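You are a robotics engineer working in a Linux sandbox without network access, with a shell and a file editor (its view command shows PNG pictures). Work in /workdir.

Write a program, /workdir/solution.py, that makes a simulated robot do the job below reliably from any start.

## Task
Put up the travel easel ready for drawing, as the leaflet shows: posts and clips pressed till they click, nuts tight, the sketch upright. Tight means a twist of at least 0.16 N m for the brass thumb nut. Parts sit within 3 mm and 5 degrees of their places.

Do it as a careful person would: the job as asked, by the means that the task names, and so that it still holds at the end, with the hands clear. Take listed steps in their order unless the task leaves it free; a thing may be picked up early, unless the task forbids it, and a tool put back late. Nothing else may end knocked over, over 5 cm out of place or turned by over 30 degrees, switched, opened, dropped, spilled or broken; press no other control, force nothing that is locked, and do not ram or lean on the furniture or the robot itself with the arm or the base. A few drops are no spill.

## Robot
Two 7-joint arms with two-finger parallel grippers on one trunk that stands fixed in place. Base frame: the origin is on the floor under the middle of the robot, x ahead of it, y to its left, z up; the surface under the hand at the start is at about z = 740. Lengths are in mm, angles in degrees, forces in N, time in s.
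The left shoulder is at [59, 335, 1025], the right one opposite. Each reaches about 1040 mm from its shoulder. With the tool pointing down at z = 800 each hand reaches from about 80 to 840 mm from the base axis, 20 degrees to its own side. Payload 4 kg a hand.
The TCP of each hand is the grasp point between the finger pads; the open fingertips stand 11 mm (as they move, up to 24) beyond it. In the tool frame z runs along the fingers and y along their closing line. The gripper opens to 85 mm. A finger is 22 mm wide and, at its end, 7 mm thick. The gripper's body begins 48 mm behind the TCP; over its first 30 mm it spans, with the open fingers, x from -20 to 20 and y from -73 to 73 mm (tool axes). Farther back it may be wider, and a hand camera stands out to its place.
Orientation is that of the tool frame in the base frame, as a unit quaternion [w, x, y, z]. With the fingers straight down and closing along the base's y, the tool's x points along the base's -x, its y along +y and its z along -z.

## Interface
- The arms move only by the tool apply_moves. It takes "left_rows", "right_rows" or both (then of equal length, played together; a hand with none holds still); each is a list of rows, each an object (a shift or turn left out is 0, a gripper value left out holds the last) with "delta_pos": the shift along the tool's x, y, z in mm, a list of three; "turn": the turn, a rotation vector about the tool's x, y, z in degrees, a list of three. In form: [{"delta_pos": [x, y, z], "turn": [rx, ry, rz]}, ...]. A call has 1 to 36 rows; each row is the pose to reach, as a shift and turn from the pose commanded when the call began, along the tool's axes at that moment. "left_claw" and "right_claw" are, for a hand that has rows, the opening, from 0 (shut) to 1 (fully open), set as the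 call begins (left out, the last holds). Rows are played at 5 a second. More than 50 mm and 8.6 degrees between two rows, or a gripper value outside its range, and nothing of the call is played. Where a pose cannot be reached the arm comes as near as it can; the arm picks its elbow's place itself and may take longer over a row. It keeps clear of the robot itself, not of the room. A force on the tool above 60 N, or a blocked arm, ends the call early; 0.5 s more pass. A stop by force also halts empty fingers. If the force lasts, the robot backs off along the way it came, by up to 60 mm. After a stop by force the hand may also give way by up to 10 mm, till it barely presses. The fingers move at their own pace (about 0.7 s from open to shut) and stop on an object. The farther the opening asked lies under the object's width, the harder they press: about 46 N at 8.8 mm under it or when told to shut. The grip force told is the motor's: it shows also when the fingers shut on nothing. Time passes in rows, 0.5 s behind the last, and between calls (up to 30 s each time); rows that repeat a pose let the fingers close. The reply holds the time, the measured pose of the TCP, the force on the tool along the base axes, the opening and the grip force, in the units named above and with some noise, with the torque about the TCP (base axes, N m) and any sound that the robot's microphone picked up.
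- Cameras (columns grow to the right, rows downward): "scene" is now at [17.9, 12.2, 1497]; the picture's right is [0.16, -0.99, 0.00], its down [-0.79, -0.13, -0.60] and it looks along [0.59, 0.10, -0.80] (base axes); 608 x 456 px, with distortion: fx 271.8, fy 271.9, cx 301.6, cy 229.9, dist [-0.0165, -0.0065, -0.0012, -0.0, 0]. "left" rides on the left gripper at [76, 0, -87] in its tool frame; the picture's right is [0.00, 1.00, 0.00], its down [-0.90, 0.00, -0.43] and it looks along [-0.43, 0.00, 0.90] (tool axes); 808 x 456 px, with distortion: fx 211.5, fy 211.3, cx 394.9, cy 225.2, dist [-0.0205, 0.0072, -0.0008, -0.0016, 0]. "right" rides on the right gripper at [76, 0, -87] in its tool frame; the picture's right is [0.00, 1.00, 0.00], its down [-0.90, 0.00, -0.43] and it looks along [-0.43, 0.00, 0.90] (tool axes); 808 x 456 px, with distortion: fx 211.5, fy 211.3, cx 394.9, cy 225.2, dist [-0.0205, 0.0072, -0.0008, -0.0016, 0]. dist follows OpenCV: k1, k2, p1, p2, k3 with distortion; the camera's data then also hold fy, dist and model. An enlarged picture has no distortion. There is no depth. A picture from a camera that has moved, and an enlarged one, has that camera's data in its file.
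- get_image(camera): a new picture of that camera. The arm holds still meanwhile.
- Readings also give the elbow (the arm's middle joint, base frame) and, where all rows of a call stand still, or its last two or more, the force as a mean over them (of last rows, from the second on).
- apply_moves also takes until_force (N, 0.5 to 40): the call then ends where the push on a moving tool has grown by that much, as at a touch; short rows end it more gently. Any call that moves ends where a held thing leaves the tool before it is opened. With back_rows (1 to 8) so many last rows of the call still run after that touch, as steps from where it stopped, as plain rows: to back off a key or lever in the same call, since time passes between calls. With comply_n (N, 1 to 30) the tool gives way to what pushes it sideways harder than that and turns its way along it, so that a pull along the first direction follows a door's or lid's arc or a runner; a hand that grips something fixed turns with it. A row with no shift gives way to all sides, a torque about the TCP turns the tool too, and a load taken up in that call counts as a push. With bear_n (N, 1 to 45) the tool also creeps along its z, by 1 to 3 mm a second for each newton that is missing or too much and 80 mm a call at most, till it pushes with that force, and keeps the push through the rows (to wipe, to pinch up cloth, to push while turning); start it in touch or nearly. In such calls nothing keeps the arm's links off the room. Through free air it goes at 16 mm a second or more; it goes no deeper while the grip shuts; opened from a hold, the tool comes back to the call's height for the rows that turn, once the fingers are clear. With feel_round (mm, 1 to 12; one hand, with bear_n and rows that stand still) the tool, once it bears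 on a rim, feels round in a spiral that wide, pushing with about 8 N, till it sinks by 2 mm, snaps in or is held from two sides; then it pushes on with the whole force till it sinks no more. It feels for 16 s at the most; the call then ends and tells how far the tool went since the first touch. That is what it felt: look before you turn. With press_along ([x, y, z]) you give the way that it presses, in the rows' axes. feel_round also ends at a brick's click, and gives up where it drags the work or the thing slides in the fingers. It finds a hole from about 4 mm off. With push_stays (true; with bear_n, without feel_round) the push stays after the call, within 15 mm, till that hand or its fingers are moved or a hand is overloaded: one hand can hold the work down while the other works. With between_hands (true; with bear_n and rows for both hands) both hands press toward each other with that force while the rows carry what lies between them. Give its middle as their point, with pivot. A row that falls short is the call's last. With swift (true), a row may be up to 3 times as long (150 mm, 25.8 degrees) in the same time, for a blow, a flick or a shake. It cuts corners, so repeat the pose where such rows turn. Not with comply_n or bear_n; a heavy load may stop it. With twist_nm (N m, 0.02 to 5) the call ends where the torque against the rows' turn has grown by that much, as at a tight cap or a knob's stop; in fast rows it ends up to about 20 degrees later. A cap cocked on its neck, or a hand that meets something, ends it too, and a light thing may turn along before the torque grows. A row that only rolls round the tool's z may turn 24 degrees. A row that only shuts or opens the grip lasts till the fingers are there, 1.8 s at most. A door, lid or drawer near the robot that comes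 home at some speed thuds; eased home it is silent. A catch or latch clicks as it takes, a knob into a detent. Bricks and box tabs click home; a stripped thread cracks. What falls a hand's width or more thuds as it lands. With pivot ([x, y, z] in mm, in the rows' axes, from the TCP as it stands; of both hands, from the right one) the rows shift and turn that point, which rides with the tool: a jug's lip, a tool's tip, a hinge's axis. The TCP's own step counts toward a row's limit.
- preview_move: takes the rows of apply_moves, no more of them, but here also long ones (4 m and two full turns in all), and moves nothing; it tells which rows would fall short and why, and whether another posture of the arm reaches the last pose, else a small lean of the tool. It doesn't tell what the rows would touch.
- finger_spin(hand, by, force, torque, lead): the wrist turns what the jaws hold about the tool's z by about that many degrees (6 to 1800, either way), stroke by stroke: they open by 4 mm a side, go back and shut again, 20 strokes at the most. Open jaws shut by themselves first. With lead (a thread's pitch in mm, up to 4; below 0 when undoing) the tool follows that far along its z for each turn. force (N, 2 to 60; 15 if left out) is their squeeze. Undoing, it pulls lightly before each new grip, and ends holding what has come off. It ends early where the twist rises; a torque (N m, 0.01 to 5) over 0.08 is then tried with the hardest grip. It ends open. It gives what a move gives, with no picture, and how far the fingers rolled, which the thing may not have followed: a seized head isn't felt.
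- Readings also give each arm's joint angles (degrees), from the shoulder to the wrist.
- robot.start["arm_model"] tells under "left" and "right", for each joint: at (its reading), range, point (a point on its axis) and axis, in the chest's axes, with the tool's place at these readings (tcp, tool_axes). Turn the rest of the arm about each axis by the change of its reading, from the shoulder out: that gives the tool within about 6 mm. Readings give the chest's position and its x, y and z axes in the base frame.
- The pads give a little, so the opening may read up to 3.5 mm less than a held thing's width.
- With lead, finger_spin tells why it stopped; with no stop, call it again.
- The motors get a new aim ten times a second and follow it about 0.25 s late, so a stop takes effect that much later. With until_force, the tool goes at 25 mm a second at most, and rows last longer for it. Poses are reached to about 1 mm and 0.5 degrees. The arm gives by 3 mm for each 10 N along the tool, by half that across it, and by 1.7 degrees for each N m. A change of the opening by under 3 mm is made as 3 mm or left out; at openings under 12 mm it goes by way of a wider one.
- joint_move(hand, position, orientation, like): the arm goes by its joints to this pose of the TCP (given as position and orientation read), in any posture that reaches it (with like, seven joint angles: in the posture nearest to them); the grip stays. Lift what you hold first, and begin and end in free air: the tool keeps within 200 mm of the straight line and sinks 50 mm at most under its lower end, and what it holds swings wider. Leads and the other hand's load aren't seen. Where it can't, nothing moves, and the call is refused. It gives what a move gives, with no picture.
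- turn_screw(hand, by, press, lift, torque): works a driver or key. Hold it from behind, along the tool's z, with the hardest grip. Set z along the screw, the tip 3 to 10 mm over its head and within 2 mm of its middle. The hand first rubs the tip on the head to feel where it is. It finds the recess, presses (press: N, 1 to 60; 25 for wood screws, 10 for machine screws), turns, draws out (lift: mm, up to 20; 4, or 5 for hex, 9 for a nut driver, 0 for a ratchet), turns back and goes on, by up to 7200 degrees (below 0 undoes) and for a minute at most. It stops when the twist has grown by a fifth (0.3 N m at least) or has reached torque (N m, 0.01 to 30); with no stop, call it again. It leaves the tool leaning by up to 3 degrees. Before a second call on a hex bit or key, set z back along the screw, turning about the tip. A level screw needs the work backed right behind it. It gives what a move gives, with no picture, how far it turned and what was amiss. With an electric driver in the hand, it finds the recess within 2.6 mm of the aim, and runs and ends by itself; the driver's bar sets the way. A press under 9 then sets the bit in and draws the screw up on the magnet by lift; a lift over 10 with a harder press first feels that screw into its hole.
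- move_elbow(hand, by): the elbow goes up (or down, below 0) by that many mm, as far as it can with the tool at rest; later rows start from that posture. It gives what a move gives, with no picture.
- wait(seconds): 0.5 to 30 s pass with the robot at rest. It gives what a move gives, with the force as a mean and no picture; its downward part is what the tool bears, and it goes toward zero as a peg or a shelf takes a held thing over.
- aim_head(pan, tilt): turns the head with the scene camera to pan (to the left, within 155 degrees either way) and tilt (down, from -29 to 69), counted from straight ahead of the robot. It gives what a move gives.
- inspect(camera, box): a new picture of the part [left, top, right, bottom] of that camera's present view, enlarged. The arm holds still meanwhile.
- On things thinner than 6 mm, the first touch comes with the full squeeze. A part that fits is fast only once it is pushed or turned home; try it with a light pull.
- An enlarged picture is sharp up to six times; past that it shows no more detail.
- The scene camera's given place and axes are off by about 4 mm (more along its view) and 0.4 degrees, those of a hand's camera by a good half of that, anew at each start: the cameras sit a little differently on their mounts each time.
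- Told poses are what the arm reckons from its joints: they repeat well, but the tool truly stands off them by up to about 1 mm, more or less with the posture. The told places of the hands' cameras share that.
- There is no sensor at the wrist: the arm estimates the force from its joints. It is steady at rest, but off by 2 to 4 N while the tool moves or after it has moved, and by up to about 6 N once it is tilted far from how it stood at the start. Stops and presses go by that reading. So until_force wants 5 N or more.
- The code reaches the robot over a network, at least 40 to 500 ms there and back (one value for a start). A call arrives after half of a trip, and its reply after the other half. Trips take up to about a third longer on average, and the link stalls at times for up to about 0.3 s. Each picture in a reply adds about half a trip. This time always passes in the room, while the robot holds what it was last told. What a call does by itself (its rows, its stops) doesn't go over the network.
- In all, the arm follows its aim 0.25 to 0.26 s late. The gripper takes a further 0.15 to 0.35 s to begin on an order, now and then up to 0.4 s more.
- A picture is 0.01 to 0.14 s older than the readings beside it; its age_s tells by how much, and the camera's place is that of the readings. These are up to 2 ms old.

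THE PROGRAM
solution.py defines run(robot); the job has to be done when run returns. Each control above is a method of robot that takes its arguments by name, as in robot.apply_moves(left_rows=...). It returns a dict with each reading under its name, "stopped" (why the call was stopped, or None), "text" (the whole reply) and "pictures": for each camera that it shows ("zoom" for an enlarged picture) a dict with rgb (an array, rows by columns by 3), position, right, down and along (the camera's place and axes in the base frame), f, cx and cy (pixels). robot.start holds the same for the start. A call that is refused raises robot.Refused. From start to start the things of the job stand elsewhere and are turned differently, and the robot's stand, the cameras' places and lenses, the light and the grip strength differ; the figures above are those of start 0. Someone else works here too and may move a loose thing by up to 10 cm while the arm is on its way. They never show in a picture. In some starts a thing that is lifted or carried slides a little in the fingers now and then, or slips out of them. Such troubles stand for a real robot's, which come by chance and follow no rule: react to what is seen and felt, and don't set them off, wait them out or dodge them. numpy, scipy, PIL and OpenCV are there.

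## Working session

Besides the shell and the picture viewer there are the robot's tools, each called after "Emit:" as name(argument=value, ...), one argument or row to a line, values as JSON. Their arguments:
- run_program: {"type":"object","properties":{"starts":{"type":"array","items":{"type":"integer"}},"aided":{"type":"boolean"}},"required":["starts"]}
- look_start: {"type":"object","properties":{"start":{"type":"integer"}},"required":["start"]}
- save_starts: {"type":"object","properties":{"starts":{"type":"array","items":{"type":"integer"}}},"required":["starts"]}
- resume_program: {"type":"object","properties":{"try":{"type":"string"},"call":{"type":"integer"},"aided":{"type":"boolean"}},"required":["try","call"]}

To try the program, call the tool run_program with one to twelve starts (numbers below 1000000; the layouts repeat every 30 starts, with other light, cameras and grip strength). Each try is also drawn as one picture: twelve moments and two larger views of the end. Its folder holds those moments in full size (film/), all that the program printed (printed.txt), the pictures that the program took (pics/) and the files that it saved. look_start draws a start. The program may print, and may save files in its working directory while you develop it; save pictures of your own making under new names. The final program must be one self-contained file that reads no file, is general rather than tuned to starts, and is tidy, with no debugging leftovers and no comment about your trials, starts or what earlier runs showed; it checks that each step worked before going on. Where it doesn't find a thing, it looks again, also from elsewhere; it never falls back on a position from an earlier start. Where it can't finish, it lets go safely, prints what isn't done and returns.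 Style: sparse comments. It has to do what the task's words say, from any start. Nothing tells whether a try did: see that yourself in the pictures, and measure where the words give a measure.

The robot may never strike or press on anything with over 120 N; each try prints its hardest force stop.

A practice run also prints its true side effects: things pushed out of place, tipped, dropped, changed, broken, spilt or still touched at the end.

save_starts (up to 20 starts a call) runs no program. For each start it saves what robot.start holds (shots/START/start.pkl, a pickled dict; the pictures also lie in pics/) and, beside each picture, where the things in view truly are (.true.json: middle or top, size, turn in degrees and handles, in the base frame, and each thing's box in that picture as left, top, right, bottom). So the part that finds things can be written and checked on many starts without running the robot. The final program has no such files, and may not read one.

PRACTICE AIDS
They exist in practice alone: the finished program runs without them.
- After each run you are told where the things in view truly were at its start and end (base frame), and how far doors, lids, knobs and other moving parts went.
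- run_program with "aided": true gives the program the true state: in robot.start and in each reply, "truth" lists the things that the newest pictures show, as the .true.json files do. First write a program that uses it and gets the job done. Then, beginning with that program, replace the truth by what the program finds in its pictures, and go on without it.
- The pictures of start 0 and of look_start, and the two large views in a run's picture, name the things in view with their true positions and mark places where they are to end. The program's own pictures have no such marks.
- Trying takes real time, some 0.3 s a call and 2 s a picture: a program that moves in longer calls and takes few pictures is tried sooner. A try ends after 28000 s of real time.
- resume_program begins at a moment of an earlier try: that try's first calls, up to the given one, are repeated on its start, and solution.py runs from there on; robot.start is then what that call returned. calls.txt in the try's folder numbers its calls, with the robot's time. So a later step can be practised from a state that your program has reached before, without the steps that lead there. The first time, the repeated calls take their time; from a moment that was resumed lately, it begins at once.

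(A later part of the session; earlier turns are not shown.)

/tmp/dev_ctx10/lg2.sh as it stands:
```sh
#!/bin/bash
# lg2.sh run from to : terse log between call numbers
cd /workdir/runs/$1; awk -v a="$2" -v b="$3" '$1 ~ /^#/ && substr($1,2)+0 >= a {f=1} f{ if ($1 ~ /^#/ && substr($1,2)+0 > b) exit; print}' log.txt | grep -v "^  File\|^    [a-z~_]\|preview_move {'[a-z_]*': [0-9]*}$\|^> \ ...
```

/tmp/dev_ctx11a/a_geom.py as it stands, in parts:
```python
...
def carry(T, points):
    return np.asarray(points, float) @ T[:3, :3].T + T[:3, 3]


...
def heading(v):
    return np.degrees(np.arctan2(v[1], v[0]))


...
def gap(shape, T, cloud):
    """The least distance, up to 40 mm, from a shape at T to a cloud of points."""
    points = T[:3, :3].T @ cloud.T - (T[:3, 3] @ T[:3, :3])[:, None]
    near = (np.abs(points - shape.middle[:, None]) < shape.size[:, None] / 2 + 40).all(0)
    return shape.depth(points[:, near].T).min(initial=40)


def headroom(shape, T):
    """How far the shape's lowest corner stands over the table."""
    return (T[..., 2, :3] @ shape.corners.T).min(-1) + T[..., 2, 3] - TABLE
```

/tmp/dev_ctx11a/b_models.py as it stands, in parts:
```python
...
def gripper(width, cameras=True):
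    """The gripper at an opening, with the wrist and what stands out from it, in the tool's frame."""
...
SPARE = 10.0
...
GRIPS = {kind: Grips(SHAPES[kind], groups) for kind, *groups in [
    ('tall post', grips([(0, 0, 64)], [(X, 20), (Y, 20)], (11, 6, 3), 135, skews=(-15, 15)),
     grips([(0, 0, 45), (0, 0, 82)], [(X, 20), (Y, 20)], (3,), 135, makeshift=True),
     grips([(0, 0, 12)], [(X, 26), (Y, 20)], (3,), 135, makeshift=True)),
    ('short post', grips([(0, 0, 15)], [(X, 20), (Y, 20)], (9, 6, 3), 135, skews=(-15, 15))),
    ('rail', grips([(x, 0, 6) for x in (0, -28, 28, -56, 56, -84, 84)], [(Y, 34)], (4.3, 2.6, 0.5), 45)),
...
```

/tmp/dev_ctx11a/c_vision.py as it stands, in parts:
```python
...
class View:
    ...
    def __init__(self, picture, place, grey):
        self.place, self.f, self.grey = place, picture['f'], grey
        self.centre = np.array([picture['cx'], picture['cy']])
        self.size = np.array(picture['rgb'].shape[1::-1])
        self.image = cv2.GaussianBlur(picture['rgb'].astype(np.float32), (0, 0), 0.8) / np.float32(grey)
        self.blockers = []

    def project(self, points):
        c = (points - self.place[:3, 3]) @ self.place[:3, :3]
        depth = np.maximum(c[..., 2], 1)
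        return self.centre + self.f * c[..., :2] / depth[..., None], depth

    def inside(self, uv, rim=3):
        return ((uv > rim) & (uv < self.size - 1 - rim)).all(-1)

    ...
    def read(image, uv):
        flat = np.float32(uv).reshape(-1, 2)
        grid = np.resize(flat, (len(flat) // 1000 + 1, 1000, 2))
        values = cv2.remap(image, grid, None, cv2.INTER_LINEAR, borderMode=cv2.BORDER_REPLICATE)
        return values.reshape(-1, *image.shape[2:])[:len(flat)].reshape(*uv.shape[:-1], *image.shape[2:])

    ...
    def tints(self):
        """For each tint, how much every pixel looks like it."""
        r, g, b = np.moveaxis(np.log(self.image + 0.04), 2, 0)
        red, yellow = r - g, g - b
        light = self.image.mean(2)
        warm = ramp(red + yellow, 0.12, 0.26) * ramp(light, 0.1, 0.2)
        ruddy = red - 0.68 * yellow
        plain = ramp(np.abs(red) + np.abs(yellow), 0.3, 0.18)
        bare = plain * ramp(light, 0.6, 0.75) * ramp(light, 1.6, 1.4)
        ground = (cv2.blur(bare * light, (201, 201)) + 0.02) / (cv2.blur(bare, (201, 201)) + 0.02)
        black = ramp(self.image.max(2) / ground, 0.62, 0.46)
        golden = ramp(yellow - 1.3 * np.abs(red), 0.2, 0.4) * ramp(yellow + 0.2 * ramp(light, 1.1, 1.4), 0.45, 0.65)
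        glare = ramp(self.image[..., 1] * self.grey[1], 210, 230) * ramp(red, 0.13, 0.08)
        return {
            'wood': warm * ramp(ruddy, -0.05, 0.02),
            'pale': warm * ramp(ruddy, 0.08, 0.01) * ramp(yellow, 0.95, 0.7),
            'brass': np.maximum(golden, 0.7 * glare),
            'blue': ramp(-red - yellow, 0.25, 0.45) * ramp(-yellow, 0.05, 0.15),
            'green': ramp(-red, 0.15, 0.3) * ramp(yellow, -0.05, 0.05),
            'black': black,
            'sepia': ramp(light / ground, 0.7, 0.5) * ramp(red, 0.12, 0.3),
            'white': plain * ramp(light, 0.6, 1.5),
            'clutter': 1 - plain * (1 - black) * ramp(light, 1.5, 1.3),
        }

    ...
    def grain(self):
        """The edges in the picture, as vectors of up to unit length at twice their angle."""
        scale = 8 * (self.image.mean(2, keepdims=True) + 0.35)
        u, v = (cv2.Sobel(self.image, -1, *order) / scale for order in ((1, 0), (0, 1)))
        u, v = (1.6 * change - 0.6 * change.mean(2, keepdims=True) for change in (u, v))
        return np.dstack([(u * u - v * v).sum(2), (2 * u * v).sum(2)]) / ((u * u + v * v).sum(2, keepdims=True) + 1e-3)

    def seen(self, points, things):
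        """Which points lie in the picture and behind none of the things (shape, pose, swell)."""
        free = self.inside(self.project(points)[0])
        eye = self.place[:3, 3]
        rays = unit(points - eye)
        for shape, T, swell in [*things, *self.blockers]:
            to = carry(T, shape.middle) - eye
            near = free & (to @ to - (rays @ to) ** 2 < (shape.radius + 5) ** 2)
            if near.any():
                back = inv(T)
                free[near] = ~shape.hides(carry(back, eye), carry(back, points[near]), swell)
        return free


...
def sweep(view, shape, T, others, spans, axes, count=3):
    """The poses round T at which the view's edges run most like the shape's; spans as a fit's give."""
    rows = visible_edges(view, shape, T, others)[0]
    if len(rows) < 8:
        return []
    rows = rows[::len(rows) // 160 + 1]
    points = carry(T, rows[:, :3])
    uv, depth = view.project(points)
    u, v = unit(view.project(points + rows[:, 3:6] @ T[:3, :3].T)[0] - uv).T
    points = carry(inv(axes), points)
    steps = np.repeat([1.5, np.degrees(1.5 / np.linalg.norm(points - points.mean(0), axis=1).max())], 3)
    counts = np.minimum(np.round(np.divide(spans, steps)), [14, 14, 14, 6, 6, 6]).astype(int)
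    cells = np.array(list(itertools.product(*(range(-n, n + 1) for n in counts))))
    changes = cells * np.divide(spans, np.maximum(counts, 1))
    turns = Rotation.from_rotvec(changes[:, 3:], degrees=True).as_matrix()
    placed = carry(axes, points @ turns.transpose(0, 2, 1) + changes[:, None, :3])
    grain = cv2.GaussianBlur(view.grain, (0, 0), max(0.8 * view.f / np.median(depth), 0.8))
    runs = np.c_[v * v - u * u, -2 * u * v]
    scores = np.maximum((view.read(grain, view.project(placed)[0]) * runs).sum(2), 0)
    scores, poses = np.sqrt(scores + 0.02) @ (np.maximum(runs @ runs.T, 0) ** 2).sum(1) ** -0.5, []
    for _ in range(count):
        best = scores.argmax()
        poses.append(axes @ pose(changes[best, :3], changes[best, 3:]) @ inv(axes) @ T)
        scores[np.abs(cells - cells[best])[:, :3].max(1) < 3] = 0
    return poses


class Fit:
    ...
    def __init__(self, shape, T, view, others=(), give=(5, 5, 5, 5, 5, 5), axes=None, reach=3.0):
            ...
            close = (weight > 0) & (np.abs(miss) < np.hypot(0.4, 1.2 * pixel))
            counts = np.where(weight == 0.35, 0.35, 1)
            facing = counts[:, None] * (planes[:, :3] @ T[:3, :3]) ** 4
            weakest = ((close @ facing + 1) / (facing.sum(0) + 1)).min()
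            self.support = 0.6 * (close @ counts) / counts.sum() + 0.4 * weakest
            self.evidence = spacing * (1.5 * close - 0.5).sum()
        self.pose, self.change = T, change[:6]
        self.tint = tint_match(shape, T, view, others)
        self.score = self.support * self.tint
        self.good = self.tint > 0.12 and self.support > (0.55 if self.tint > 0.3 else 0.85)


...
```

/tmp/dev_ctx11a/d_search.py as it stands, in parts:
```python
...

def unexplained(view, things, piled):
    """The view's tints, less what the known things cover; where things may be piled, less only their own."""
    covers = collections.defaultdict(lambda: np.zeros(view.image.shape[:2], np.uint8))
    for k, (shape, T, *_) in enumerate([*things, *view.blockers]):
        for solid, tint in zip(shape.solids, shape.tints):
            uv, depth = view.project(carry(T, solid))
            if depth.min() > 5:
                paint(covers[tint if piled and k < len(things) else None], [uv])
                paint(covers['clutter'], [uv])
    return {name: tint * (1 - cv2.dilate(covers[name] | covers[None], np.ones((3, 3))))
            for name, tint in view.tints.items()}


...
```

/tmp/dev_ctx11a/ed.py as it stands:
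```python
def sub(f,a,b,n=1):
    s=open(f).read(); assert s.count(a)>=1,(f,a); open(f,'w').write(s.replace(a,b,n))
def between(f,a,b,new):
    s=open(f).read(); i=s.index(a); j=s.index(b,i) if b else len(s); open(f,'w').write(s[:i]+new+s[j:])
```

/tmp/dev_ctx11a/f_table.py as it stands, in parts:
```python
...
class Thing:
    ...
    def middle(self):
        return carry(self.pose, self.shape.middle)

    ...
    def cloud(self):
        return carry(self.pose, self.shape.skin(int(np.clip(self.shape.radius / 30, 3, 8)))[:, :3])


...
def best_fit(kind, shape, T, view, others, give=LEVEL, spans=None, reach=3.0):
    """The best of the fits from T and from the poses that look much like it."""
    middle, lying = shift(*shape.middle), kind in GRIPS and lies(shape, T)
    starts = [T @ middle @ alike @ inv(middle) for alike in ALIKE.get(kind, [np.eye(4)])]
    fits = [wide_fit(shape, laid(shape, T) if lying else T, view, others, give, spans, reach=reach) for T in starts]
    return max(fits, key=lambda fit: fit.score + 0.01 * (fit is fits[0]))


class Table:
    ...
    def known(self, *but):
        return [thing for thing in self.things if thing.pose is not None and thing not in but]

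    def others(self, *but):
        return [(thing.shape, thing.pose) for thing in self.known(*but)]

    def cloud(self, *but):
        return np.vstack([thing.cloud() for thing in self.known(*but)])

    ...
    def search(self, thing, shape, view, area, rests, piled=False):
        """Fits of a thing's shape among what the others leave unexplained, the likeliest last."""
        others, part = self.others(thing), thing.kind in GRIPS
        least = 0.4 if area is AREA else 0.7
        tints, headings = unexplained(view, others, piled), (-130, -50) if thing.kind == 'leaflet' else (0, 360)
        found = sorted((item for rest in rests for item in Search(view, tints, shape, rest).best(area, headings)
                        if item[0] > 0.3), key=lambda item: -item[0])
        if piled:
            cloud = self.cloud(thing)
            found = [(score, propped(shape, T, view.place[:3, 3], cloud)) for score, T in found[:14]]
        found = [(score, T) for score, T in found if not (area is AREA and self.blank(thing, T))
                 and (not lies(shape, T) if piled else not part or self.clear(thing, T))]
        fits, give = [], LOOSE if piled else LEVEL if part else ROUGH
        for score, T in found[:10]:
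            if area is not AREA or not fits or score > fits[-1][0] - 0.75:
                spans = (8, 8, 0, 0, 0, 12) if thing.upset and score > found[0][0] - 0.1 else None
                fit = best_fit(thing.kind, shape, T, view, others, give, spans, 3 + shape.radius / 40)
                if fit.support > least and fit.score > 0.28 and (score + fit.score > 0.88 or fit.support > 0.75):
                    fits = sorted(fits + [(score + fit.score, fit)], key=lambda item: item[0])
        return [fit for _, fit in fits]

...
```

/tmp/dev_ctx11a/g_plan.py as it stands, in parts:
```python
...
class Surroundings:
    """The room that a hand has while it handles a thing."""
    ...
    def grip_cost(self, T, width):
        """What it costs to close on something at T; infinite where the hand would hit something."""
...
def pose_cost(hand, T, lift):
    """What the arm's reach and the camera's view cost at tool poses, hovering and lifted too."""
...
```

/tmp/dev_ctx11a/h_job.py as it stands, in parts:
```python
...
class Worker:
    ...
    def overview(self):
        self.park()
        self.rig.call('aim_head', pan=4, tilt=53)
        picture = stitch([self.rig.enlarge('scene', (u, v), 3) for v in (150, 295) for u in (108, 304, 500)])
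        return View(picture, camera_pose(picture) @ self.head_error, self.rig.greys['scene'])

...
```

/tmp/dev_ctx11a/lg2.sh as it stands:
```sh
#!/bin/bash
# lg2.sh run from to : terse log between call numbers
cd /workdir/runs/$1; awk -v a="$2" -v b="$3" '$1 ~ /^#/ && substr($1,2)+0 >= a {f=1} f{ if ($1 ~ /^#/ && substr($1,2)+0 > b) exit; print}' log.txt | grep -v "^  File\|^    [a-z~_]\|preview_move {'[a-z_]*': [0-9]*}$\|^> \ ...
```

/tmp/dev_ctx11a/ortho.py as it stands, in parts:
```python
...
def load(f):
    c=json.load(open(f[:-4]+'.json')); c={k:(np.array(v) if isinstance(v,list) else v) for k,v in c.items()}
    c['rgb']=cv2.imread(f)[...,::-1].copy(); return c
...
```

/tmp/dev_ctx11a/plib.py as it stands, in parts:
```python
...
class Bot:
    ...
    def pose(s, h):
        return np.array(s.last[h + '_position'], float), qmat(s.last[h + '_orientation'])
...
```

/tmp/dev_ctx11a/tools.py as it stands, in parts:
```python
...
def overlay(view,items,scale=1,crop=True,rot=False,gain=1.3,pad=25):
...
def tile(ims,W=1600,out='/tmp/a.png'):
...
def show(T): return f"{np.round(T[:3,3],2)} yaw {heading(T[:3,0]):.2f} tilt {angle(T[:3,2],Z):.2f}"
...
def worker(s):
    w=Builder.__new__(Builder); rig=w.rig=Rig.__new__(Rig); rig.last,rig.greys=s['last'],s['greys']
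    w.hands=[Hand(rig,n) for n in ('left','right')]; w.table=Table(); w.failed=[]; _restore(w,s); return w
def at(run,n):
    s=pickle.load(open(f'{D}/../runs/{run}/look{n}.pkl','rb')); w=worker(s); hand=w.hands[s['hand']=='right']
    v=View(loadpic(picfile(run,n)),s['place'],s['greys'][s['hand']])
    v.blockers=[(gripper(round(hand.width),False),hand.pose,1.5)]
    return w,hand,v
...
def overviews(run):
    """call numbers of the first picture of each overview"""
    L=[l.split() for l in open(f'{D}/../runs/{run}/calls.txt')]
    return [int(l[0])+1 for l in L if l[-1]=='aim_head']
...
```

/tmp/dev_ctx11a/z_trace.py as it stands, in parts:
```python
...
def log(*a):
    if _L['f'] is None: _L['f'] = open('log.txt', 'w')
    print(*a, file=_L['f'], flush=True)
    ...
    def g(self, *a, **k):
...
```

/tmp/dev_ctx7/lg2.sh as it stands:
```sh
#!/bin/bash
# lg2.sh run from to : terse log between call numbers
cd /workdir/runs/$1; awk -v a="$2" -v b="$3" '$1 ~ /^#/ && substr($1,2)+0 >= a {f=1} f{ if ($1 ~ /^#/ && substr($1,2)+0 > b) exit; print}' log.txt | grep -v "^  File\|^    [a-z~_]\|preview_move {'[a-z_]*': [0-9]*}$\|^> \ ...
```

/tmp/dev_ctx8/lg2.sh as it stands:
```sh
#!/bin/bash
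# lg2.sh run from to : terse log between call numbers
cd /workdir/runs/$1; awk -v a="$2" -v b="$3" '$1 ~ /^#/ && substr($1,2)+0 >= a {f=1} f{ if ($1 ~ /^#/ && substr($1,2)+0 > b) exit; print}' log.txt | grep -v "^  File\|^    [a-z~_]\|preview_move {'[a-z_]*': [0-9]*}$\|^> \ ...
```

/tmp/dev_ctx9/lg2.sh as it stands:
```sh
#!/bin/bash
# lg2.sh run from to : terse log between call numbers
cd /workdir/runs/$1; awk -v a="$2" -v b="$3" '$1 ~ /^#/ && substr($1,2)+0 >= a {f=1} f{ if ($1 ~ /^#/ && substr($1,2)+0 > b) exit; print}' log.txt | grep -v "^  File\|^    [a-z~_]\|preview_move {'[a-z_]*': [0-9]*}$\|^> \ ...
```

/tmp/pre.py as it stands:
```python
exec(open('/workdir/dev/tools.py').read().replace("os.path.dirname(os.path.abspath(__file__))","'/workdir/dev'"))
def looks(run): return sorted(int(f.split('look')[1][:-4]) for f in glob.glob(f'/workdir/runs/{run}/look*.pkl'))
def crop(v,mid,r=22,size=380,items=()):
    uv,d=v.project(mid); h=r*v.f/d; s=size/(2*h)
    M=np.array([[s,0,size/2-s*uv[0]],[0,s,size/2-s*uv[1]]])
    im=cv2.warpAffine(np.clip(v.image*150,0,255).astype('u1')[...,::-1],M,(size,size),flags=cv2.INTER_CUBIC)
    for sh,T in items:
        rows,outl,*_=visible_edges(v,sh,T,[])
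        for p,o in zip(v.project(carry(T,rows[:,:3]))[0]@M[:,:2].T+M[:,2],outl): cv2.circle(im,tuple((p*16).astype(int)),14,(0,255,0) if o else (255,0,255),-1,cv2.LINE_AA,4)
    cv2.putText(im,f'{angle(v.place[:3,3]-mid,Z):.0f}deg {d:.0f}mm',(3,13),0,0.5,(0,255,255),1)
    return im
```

```bash
cat > /tmp/x.py <<'E'
import pickle,glob,numpy as np
R=sum((pickle.load(open(f,'rb')) for f in glob.glob('/tmp/alike_*.pkl')),[])
for kind in sorted({r[2] for r in R}):
    V=[]
    for run,n,k,F in R:
        if k!=kind: continue
        F=np.array(F); alt=F[F[:,3]>30]; me=F[0]
        if not len(alt): continue
        s=lambda f:f[...,0]*f[...,1]; e=lambda f:f[...,2]; c=lambda f:np.maximum(f[...,2],0)*f[...,0]**0.5*f[...,1]
        V.append(([np.log(max(g(me),1e-3)/max(g(alt).max(),1e-3)) for g in (s,e,c)],run,n))
    print(kind,len(V))
    for j,nm in enumerate(('score','evid','mix')):
        V.sort(key=lambda v:abs(v[0][j])); print('  ',nm,' '.join(f"{x[1][9:]}:{x[2]}[{x[0][0]:.2f} {x[0][1]:.2f} {x[0][2]:.2f}]" for x in V[:5]))
E
python /tmp/x.py
```

```text
arm 95
   score 159:241[-0.01 -0.10 -0.10] 145:310[0.02 -0.09 -0.09] 123:144[0.03 0.10 0.13] 159:238[-0.05 0.09 0.06] 123:159[0.05 0.11 0.14]
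   evid 125:230[0.33 0.08 0.35] 159:238[-0.05 0.09 0.06] 145:310[0.02 -0.09 -0.09] 120:146[0.14 0.10 0.20] 123:144[0.03 0.10 0.13]
   mix 159:238[-0.05 0.09 0.06] 145:310[0.02 -0.09 -0.09] 159:241[-0.01 -0.10 -0.10] 123:144[0.03 0.10 0.13] 28:149[-0.05 -0.12 -0.14]
clip 124
   score 13:441[0.03 0.40 0.40] 121:330[0.16 0.05 0.13] 48:514[0.19 0.34 0.55] 168:286[0.21 0.62 0.76] 152:468[0.23 0.23 0.35]
   evid 48:408[0.42 -0.01 0.21] 151:327[0.41 -0.02 0.20] 121:330[0.16 0.05 0.13] 48:453[0.34 0.11 0.33] 150:270[0.42 0.16 0.40]
   mix 121:330[0.16 0.05 0.13] 151:327[0.41 -0.02 0.20] 48:408[0.42 -0.01 0.21] 48:453[0.34 0.11 0.33] 152:468[0.23 0.23 0.35]
ledge 44
   score 145:369[0.07 0.26 0.29] 156:240[0.10 0.15 0.20] 26:254[-0.11 -0.17 -0.23] 26:258[0.13 0.23 0.29] 167:247[0.16 0.43 0.51]
   evid 165:239[0.16 0.10 0.18] 156:240[0.10 0.15 0.20] 26:254[-0.11 -0.17 -0.23] 17:191[0.20 0.18 0.28] 26:258[0.13 0.23 0.29]
   mix 165:239[0.16 0.10 0.18] 156:240[0.10 0.15 0.20] 26:254[-0.11 -0.17 -0.23] 17:191[0.20 0.18 0.28] 145:369[0.07 0.26 0.29]
pencil 43
   score 125:554[0.03 0.16 0.17] 122:470[0.11 0.18 0.26] 152:593[0.17 0.19 0.30] 17:506[0.21 0.14 0.27] 123:458[0.23 0.20 0.33]
   evid 14:715[0.36 -0.04 0.19] 21:467[0.31 0.14 0.34] 17:506[0.21 0.14 0.27] 125:554[0.03 0.16 0.17] 123:538[0.24 0.17 0.28]
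   mix 125:554[0.03 0.16 0.17] 14:715[0.36 -0.04 0.19] 122:470[0.11 0.18 0.26] 17:506[0.21 0.14 0.27] 123:538[0.24 0.17 0.28]
short post 125
   score 154:96[0.03 0.06 0.10] 124:96[0.10 0.16 0.24] 168:101[0.18 0.23 0.34] 152:82[0.19 0.24 0.35] 120:105[0.20 0.26 0.40]
   evid 154:96[0.03 0.06 0.10] 124:96[0.10 0.16 0.24] 157:116[0.28 0.21 0.40] 121:108[0.25 0.22 0.39] 168:101[0.18 0.23 0.34]
   mix 154:96[0.03 0.06 0.10] 124:96[0.10 0.16 0.24] 168:101[0.18 0.23 0.34] 152:82[0.19 0.24 0.35] 121:108[0.25 0.22 0.39]
tall post 84
   score 158:38[0.28 0.22 0.40] 151:52[0.30 0.24 0.59] 124:55[0.33 0.30 0.51] 48:59[0.36 0.33 0.55] 157:98[0.36 0.35 0.57]
   evid 17:38[0.42 0.19 0.47] 120:44[0.43 0.19 0.48] 158:38[0.28 0.22 0.40] 160:40[0.44 0.23 0.51] 22:93[0.36 0.23 0.46]
   mix 158:38[0.28 0.22 0.40] 22:93[0.36 0.23 0.46] 17:38[0.42 0.19 0.47] 120:44[0.43 0.19 0.48] 124:55[0.33 0.30 0.51]
```

```bash
cd /workdir/dev; python - <<'E'
from ed import *
sub('c_vision.py','''        self.place, self.f, self.grey = place, picture['f'], grey
''','''        self.place, self.f, self.grey = place, picture['f'], np.float32(grey)
''')
sub('c_vision.py','''(0, 0), 0.8) / np.float32(grey)''','''(0, 0), 0.8) / self.grey''')
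sub('c_vision.py','''        r, g, b = np.moveaxis(np.log(self.image + 0.04), 2, 0)
        red, yellow = r - g, g - b
''','''        red, yellow = (np.log((self.image[..., k] + 0.04) / (self.image[..., k + 1] + 0.04)) for k in (0, 1))
''')
between('c_vision.py','''        scale = 8 * (self.image.mean(2, keepdims=True) + 0.35)''','''    def seen(''','''        light = self.image.mean(2)
        sums = np.zeros((3, *light.shape), np.float32)
        for k in range(3):
            u, v = (cv2.Sobel(1.6 * self.image[..., k] - 0.6 * light, -1, *order) / (8 * light + 2.8)
                    for order in ((1, 0), (0, 1)))
            for total, term in zip(sums, (u * u - v * v, 2 * u * v, u * u + v * v)):
                total += term
        return np.dstack(sums[:2] / (sums[2] + 1e-3))

''')
sub('c_vision.py','''    turns = Rotation.from_rotvec(changes[:, 3:], degrees=True).as_matrix()
    placed = carry(axes, points @ turns.transpose(0, 2, 1) + changes[:, None, :3])
    grain = cv2.GaussianBlur(view.grain, (0, 0), max(0.8 * view.f / np.median(depth), 0.8))
    runs = np.c_[v * v - u * u, -2 * u * v]
    scores = np.maximum((view.read(grain, view.project(placed)[0]) * runs).sum(2), 0)
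    scores, poses = np.sqrt(scores + 0.02) @ (np.maximum(runs @ runs.T, 0) ** 2).sum(1) ** -0.5, []
''','''    grain = cv2.GaussianBlur(view.grain, (0, 0), max(0.8 * view.f / np.median(depth), 0.8))
    runs = np.c_[v * v - u * u, -2 * u * v]
    rarity = (np.maximum(runs @ runs.T, 0) ** 2).sum(1) ** -0.5
    scores, poses = np.zeros(len(cells)), []
    for batch in np.array_split(np.arange(len(cells)), len(cells) // 500 + 1):
        turns = Rotation.from_rotvec(changes[batch, 3:], degrees=True).as_matrix()
        uv = view.project(carry(axes, points @ turns.transpose(0, 2, 1) + changes[batch, None, :3]))[0]
        scores[batch] = np.sqrt(np.maximum((view.read(grain, uv) * runs).sum(2), 0) + 0.02) @ rarity
''')
sub('d_search.py','''def unexplained(view, things, piled):
    """The view's tints, less''','''def unexplained(view, things, piled, names):
    """The named tints of a view, less''')
sub('d_search.py','''    return {name: tint * (1 - cv2.dilate(covers[name] | covers[None], np.ones((3, 3))))
            for name, tint in view.tints.items()}''','''    return {name: view.tints[name] * (1 - cv2.dilate(covers[name] | covers[None], np.ones((3, 3)))) for name in names}''')
sub('f_table.py','''        tints, headings = unexplained(view, others, piled), (-130, -50) if thing.kind == 'leaflet' else (0, 360)
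''','''        tints = unexplained(view, others, piled, {*shape.tints, 'clutter'} - {None})
        headings = (-130, -50) if thing.kind == 'leaflet' else (0, 360)
''')
sub('f_table.py','''    return max(fits, key=lambda fit: fit.score + 0.01 * (fit is fits[0]))''','''    return max(fits, key=lambda fit: fit.merit * (1 + 0.02 * (fit is fits[0])))''')
sub('c_vision.py','''        self.score = self.support * self.tint
''','''        self.score = self.support * self.tint
        self.merit = max(self.evidence, 1) * self.support ** 0.5 * self.tint
''')
E
python mem.py; python - <<'E'
import pickle,numpy as np
exec(open('/tmp/pre.py').read())
s=pickle.load(open('/workdir/runs/029_start145/look310.pkl','rb'))
print([(k,T[:3,3].round(),round(heading(T[:3,0]))) for k,T,*_ in s['things'] if k=='arm'])
E
```

```text
bare           now 10 anon 3 peak 10 MB  t 0.0
imports        now 89 anon 41 peak 89 MB  t 0.7
models         now 103 anon 53 peak 106 MB  t 2.9
overview       now 120 anon 66 peak 147 MB  t 3.0
(887, 1771, 3)
tints          now 246 anon 192 peak 246 MB  t 3.3
find_lost      now 251 anon 194 peak 251 MB  t 42.6
[]
measure        now 252 anon 194 peak 252 MB  t 44.9
measure        now 252 anon 194 peak 252 MB  t 45.4
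measure        now 252 anon 194 peak 252 MB  t 46.2
dropped        now 252 anon 194 peak 252 MB  t 46.2
plan 0 70      now 252 anon 194 peak 252 MB  t 47.1
plan 0 35      now 252 anon 194 peak 252 MB  t 50.4
plan 2 70      now 252 anon 194 peak 252 MB  t 51.2
plan 2 35      now 252 anon 194 peak 252 MB  t 54.1
plan 12 70     now 252 anon 194 peak 252 MB  t 54.8
plan 12 35     now 252 anon 194 peak 252 MB  t 57.1
any way        now 327 anon 268 peak 327 MB  t 64.0
piled          now 327 anon 268 peak 327 MB  t 76.8
[('arm', array([ 402., -147.,  740.]), 89), ('arm', array([ 240., -173.,  740.]), -16)]
```

```bash
cd /workdir/dev; cat > /tmp/x.py <<'E'
exec(open('/tmp/pre.py').read())
ims=[]
for run,k,kind in (('030_start157',3,'short post'),('030_start159',3,'short post'),('029_start145',3,'short post'),('030_start158',9,'nut')):
    s=pickle.load(open(f'/workdir/runs/{run}/state{k}.pkl','rb')); w=worker(s)
    t=[t for t in w.table.known() if t.kind==kind][0]; G=GRIPS[kind]; A=Surroundings(w.table,t)
    print(run,t.middle.round(),t.upset,'axis',t.pose[:3,2].round(2),[(o.kind,round(gap(t.shape,t.pose,o.cloud()),1)) for o in w.table.known(t) if gap(t.shape,t.pose,o.cloud())<39])
    tools=t.pose@G.poses; free=headroom(gripper(round(G.widths.max())),tools)>1.2
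    pc=np.array([pose_cost(h,tools,Z*35) for h in w.hands]).min(0)
    ok=free&np.isfinite(pc); rc=np.array([A.grip_cost(T,wd) if o else np.inf for T,wd,o in zip(tools,G.widths,ok)])
    near=np.array([gap(gripper(round(wd+SPARE)),T,A.all) if o else -99 for T,wd,o in zip(tools,G.widths,ok)])
    print('  grips',len(tools),'free',free.sum(),'reach',ok.sum(),'room',np.isfinite(rc).sum(),'best gap',near.max().round(1))
    n=max(x for x in looks(run) if x<=s['n']+22)
    for n in looks(run):
        if s['n']<n<s['n']+30:
            _,_,v=at(run,n)
            if v.inside(v.project(t.middle)[0]): ims.append(crop(v,t.middle,90,390,[(t.shape,t.pose)])); break
tile(ims)
E
python /tmp/x.py
```

```text
030_start157 [704.   7. 750.] True axis [ 0.78  0.63 -0.  ] [('leaflet', np.float64(-0.5))]
  grips 328 free 32 reach 16 room 0 best gap -2.1
030_start159 [ 407. -376.  750.] True axis [ 0.11 -0.99  0.  ] [('holder', np.float64(15.2)), ('arm', np.float64(34.2)), ('clip', np.float64(21.1))]
  grips 328 free 30 reach 27 room 0 best gap 2.7
029_start145 [636. 135. 750.] True axis [ 0.57 -0.82  0.  ] [('leaflet', np.float64(-4.8))]
  grips 328 free 30 reach 24 room 0 best gap -10.3
030_start158 [ 437. -212.  747.] True axis [ 0. -0. -1.] [('holder', np.float64(-4.2))]
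  grips 388 free 32 reach 26 room 0 best gap -3.3
```

View /tmp/a.png

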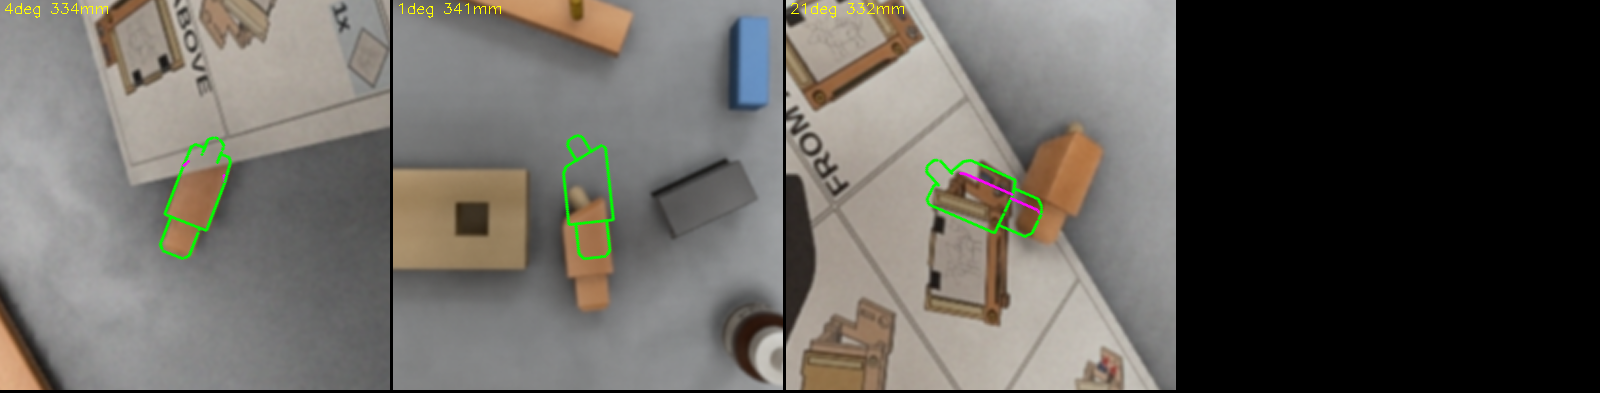

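```bash
cd /workdir/dev; cat > /tmp/x.py <<'E'
exec(open('/tmp/pre.py').read())
ims=[]
run='030_start157'
s=pickle.load(open(f'/workdir/runs/{run}/state3.pkl','rb')); w=worker(s)
L=[t for t in w.table.known() if t.kind=='leaflet'][0]; print(show(L.pose))
for n in (116,123,132,145,146,149,198,334):
    n=min(looks(run),key=lambda k:abs(k-n))
    _,h,v=at(run,n); ims.append(crop(v,np.array([700,10,750.]),70,390,[(L.shape,L.pose)]))
for k in (0,1,2):
    v=overview(run,overviews(run)[k]); ims.append(crop(v,np.array([700,10,750.]),90,390))
tile(ims)
E
python /tmp/x.py; ./lg2.sh 030_start157 114 128 200
```

```text
[733.5  228.39 740.  ] yaw -103.25 tilt 0.00
#115 {R12, claw: 1.0} p[767.7,-227.8,835.2] F[0.4,0.7,-1.2] w84.8 g0.0
#117 {R5, claw: 0.35} p[775.6,-231.4,799.1] F[0.6,1.1,-0.2] w30.1 g0.1
#118 {R13, until_force: 9} p[783.2,-235.6,767.5] F[1.3,-0.5,0.4] w30.1 g0.1
feel left -0.4
#119 {R1, claw: 0.0} p[783.2,-235.6,767.5] F[1.2,1.1,-0.6] w20.0 g46.7
#120 {R5} p[782.9,-235.7,802.0] F[1.5,0.0,-1.2] w20.0 g47.3
fits 0.99/0.97 0.81/0.89 0.82/0.89 0.55/0.80 0.50/0.76 0.82/0.89 0.49/0.76 0.82/0.81 0.83/0.81 0.47/0.72 0.42/0.75 0.83/0.81 0.47/0.72 0.80/0.86
took True [-14.7  -0.1  14.2] r[ 0.1 74.9  0.2]
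> lay_down right 
#122 {R20} p[680.4,23.8,781.7] F[0.8,0.4,-0.2] w20.0 g47.0
fits 0.31/0.30 0.34/0.32 0.32/0.31 0.31/0.29 0.34/0.31 0.31/0.30
held [-14.7  -0.1  14.2] r[ 0.1 74.9  0.2]
#124 {R2} p[680.0,23.3,775.3] F[1.8,0.4,-0.9] w20.0 g47.0
#125 {R8, until_force: 6} p[680.3,23.2,770.7] F[1.5,1.6,1.4] w20.0 g46.2 STOP  7 (right hand): touch; the commanded pose now lies on the rows line, as far along as the tool got  the commanded pose now
feel left 4.7
#126 {R1, claw: 0.35} p[680.5,22.3,770.6] F[0.5,0.5,0.9] w29.5 g0.0
#127 {R6} p[679.3,4.4,837.9] F[0.7,0.7,-1.4] w29.5 g0.0
plan short post at [680.  25. 750.] up [100   0   0] cost 3.6 1.5s [(0, 1, L, 45, 1.1, 2.4)]
> take left short post   
> send_home right
```

View /tmp/a.png

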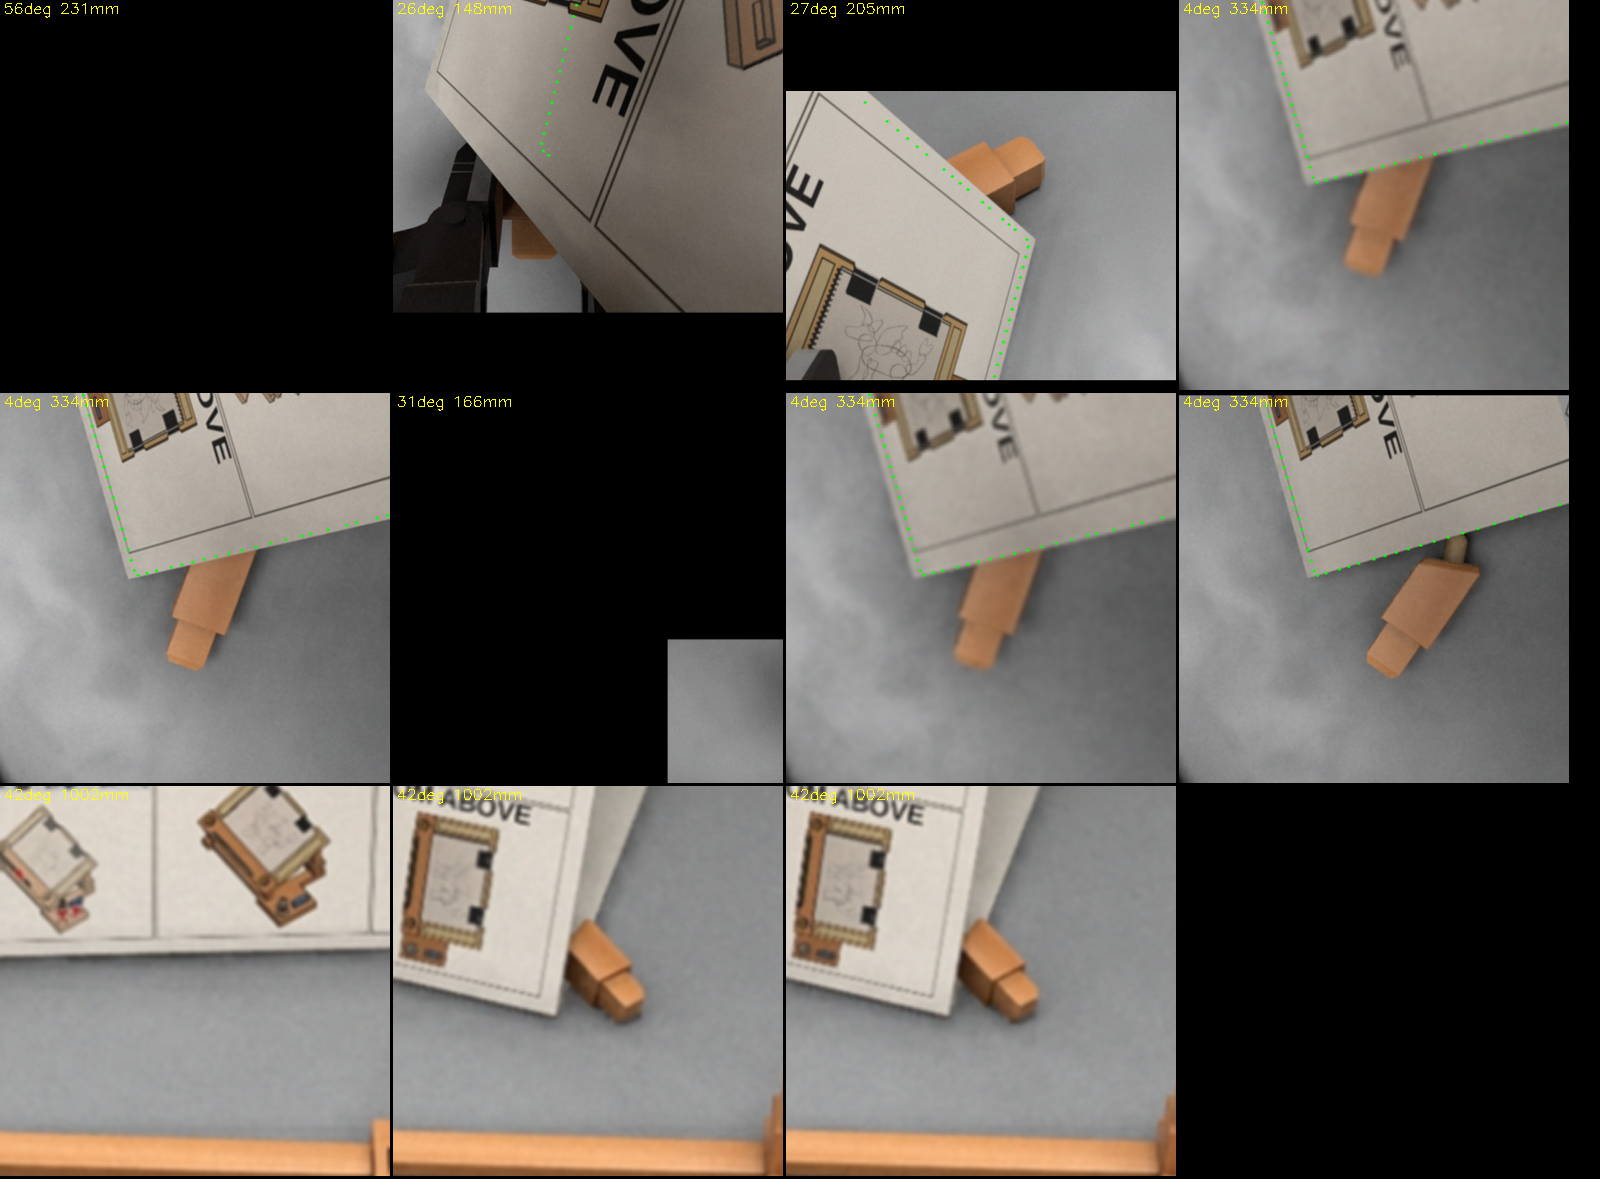

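```bash
cd /workdir/dev; cat > /tmp/x.py <<'E'
exec(open('/tmp/pre.py').read())
run='030_start157'; ims=[]
for k,o in ((0,0),(3,1)):
    s=pickle.load(open(f'/workdir/runs/{run}/state{k}.pkl','rb')); w=worker(s)
    L=[t for t in w.table.known() if t.kind=='leaflet'][0]; print(show(L.pose))
    v=overview(run,overviews(run)[o]); im=overlay(v,w.table.others(),crop=False,gain=1.1); ims.append(cv2.resize(im[0:700,350:1450],(790,503)))
tile(ims)
E
python /tmp/x.py; grep -h "^   leaflet" ../runs/02[4-9]*/log.txt ../runs/030*/log.txt | tr -d '[]' | awk '{printf "%s,%s:%s ", $2,$3,$5}'; grep -h "^missing" ../runs/02[4-9]*/log.txt ../runs/030*/log.txt | sort | uniq -c
```

```text
885.,12.:-89 762.,42.:-89 795.,221.:-92 870.,8.:-98 878.,17.:-94 874.,34.:-92 847.,-22.:-92 855.,-3.:-100 746.,0.:-92 775.,121.:-80 723.,94.:-101 887.,71.:-84 739.,125.:-89 809.,41.:-85 827.,208.:-81 709.,195.:-90 911.,12.:-90 860.,68.:-96 874.,-32.:-89 910.,13.:-90 860.,68.:-95 874.,-32.:-89 727.,55.:-83 703.,192.:-89 867.,186.:-93 910.,12.:-91 877.,69.:-96 864.,-32.:-89 730.,54.:-83 784.,113.:-97 780.,83.:-82 707.,194.:-90 865.,188.:-93 910.,10.:-90 879.,70.:-96 865.,-31.:-89 730.,55.:-83 783.,110.:-97 782.,83.:-82 772.,119.:-88 827.,-132.:-81 842.,122.:-85 841.,172.:-93 763.,43.:-89 794.,222.:-92 720.,231.:-92 885.,17.:-94 860.,-3.:-100       1 missing ['cradle', 'pencil']
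      1 missing ['leaflet']
      2 missing ['nut']
      1 missing ['rack', 'board', 'pad']
     44 missing []Traceback (most recent call last):
  File "/tmp/x.py", line 5, in <module>
    L=[t for t in w.table.known() if t.kind=='leaflet'][0]; print(show(L.pose))
      ~~~~~~~~~~~~~~~~~~~~~~~~~~~~~~~~~~~~~~~~~~~~~~~~~^^^
IndexError: list index out of range
```

View /tmp/a.png

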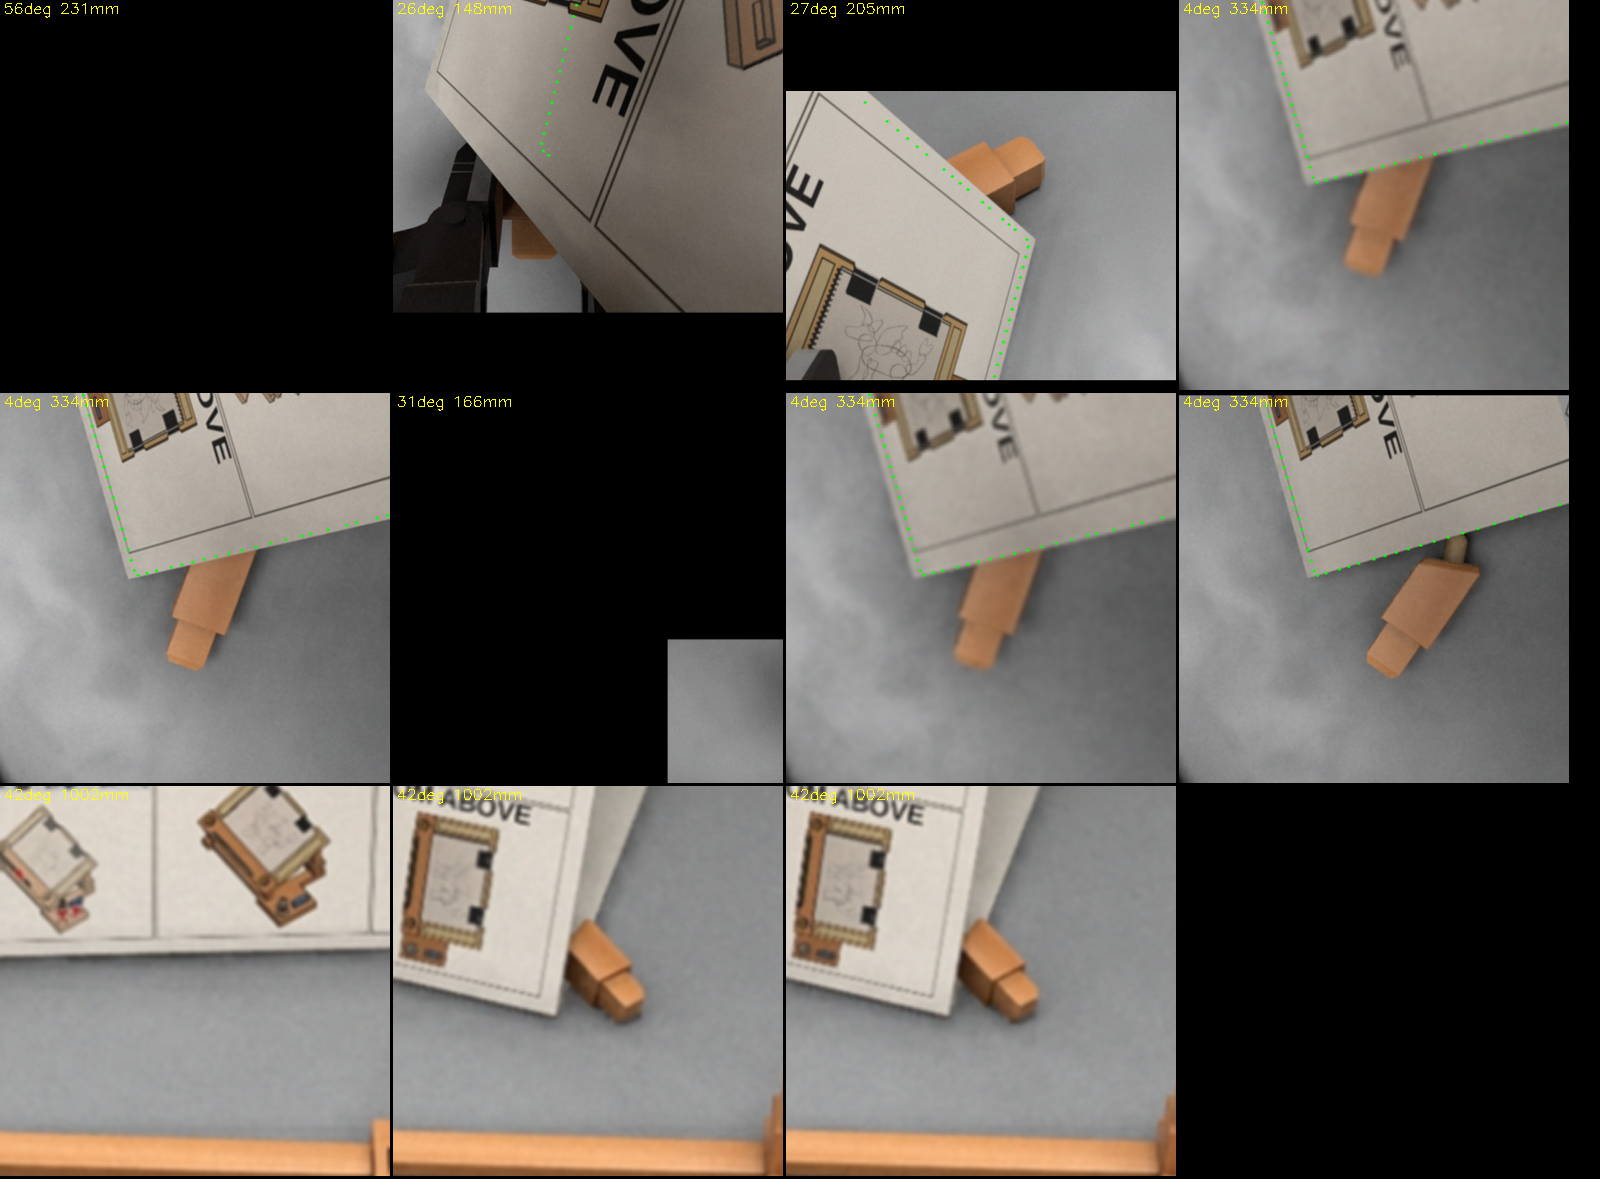

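```bash
cd /workdir/dev; grep  "^missing \['" ../runs/02[4-9]*/log.txt ../runs/030*/log.txt; cat > /tmp/x.py <<'E'
exec(open('/tmp/pre.py').read())
import re
ims=[]
for f in sorted(glob.glob('/workdir/runs/0[23][0456789]_*/log.txt')):
    m=re.search(r"^missing (\['.*)",open(f).read(),re.M); run=f.split('/')[3]
    if not m or run<'024': continue
    s=pickle.load(open(f'/workdir/runs/{run}/state0.pkl','rb')); w=worker(s)
    v=overview(run,overviews(run)[0]); im=overlay(v,w.table.others(),crop=False,gain=1.1); im=cv2.resize(im[0:860,100:1680],(790,430),interpolation=cv2.INTER_AREA)
    cv2.putText(im,run+' '+m.group(1),(5,15),0,0.5,(0,255,255),1); ims.append(im)
tile(ims)
E
python /tmp/x.py
```

```text
../runs/025_start22/log.txt:missing ['nut']
../runs/025_start26/log.txt:missing ['cradle', 'pencil']
../runs/029_start156/log.txt:missing ['nut']
../runs/030_start157/log.txt:missing ['leaflet']
../runs/030_start167/log.txt:missing ['rack', 'board', 'pad']
```

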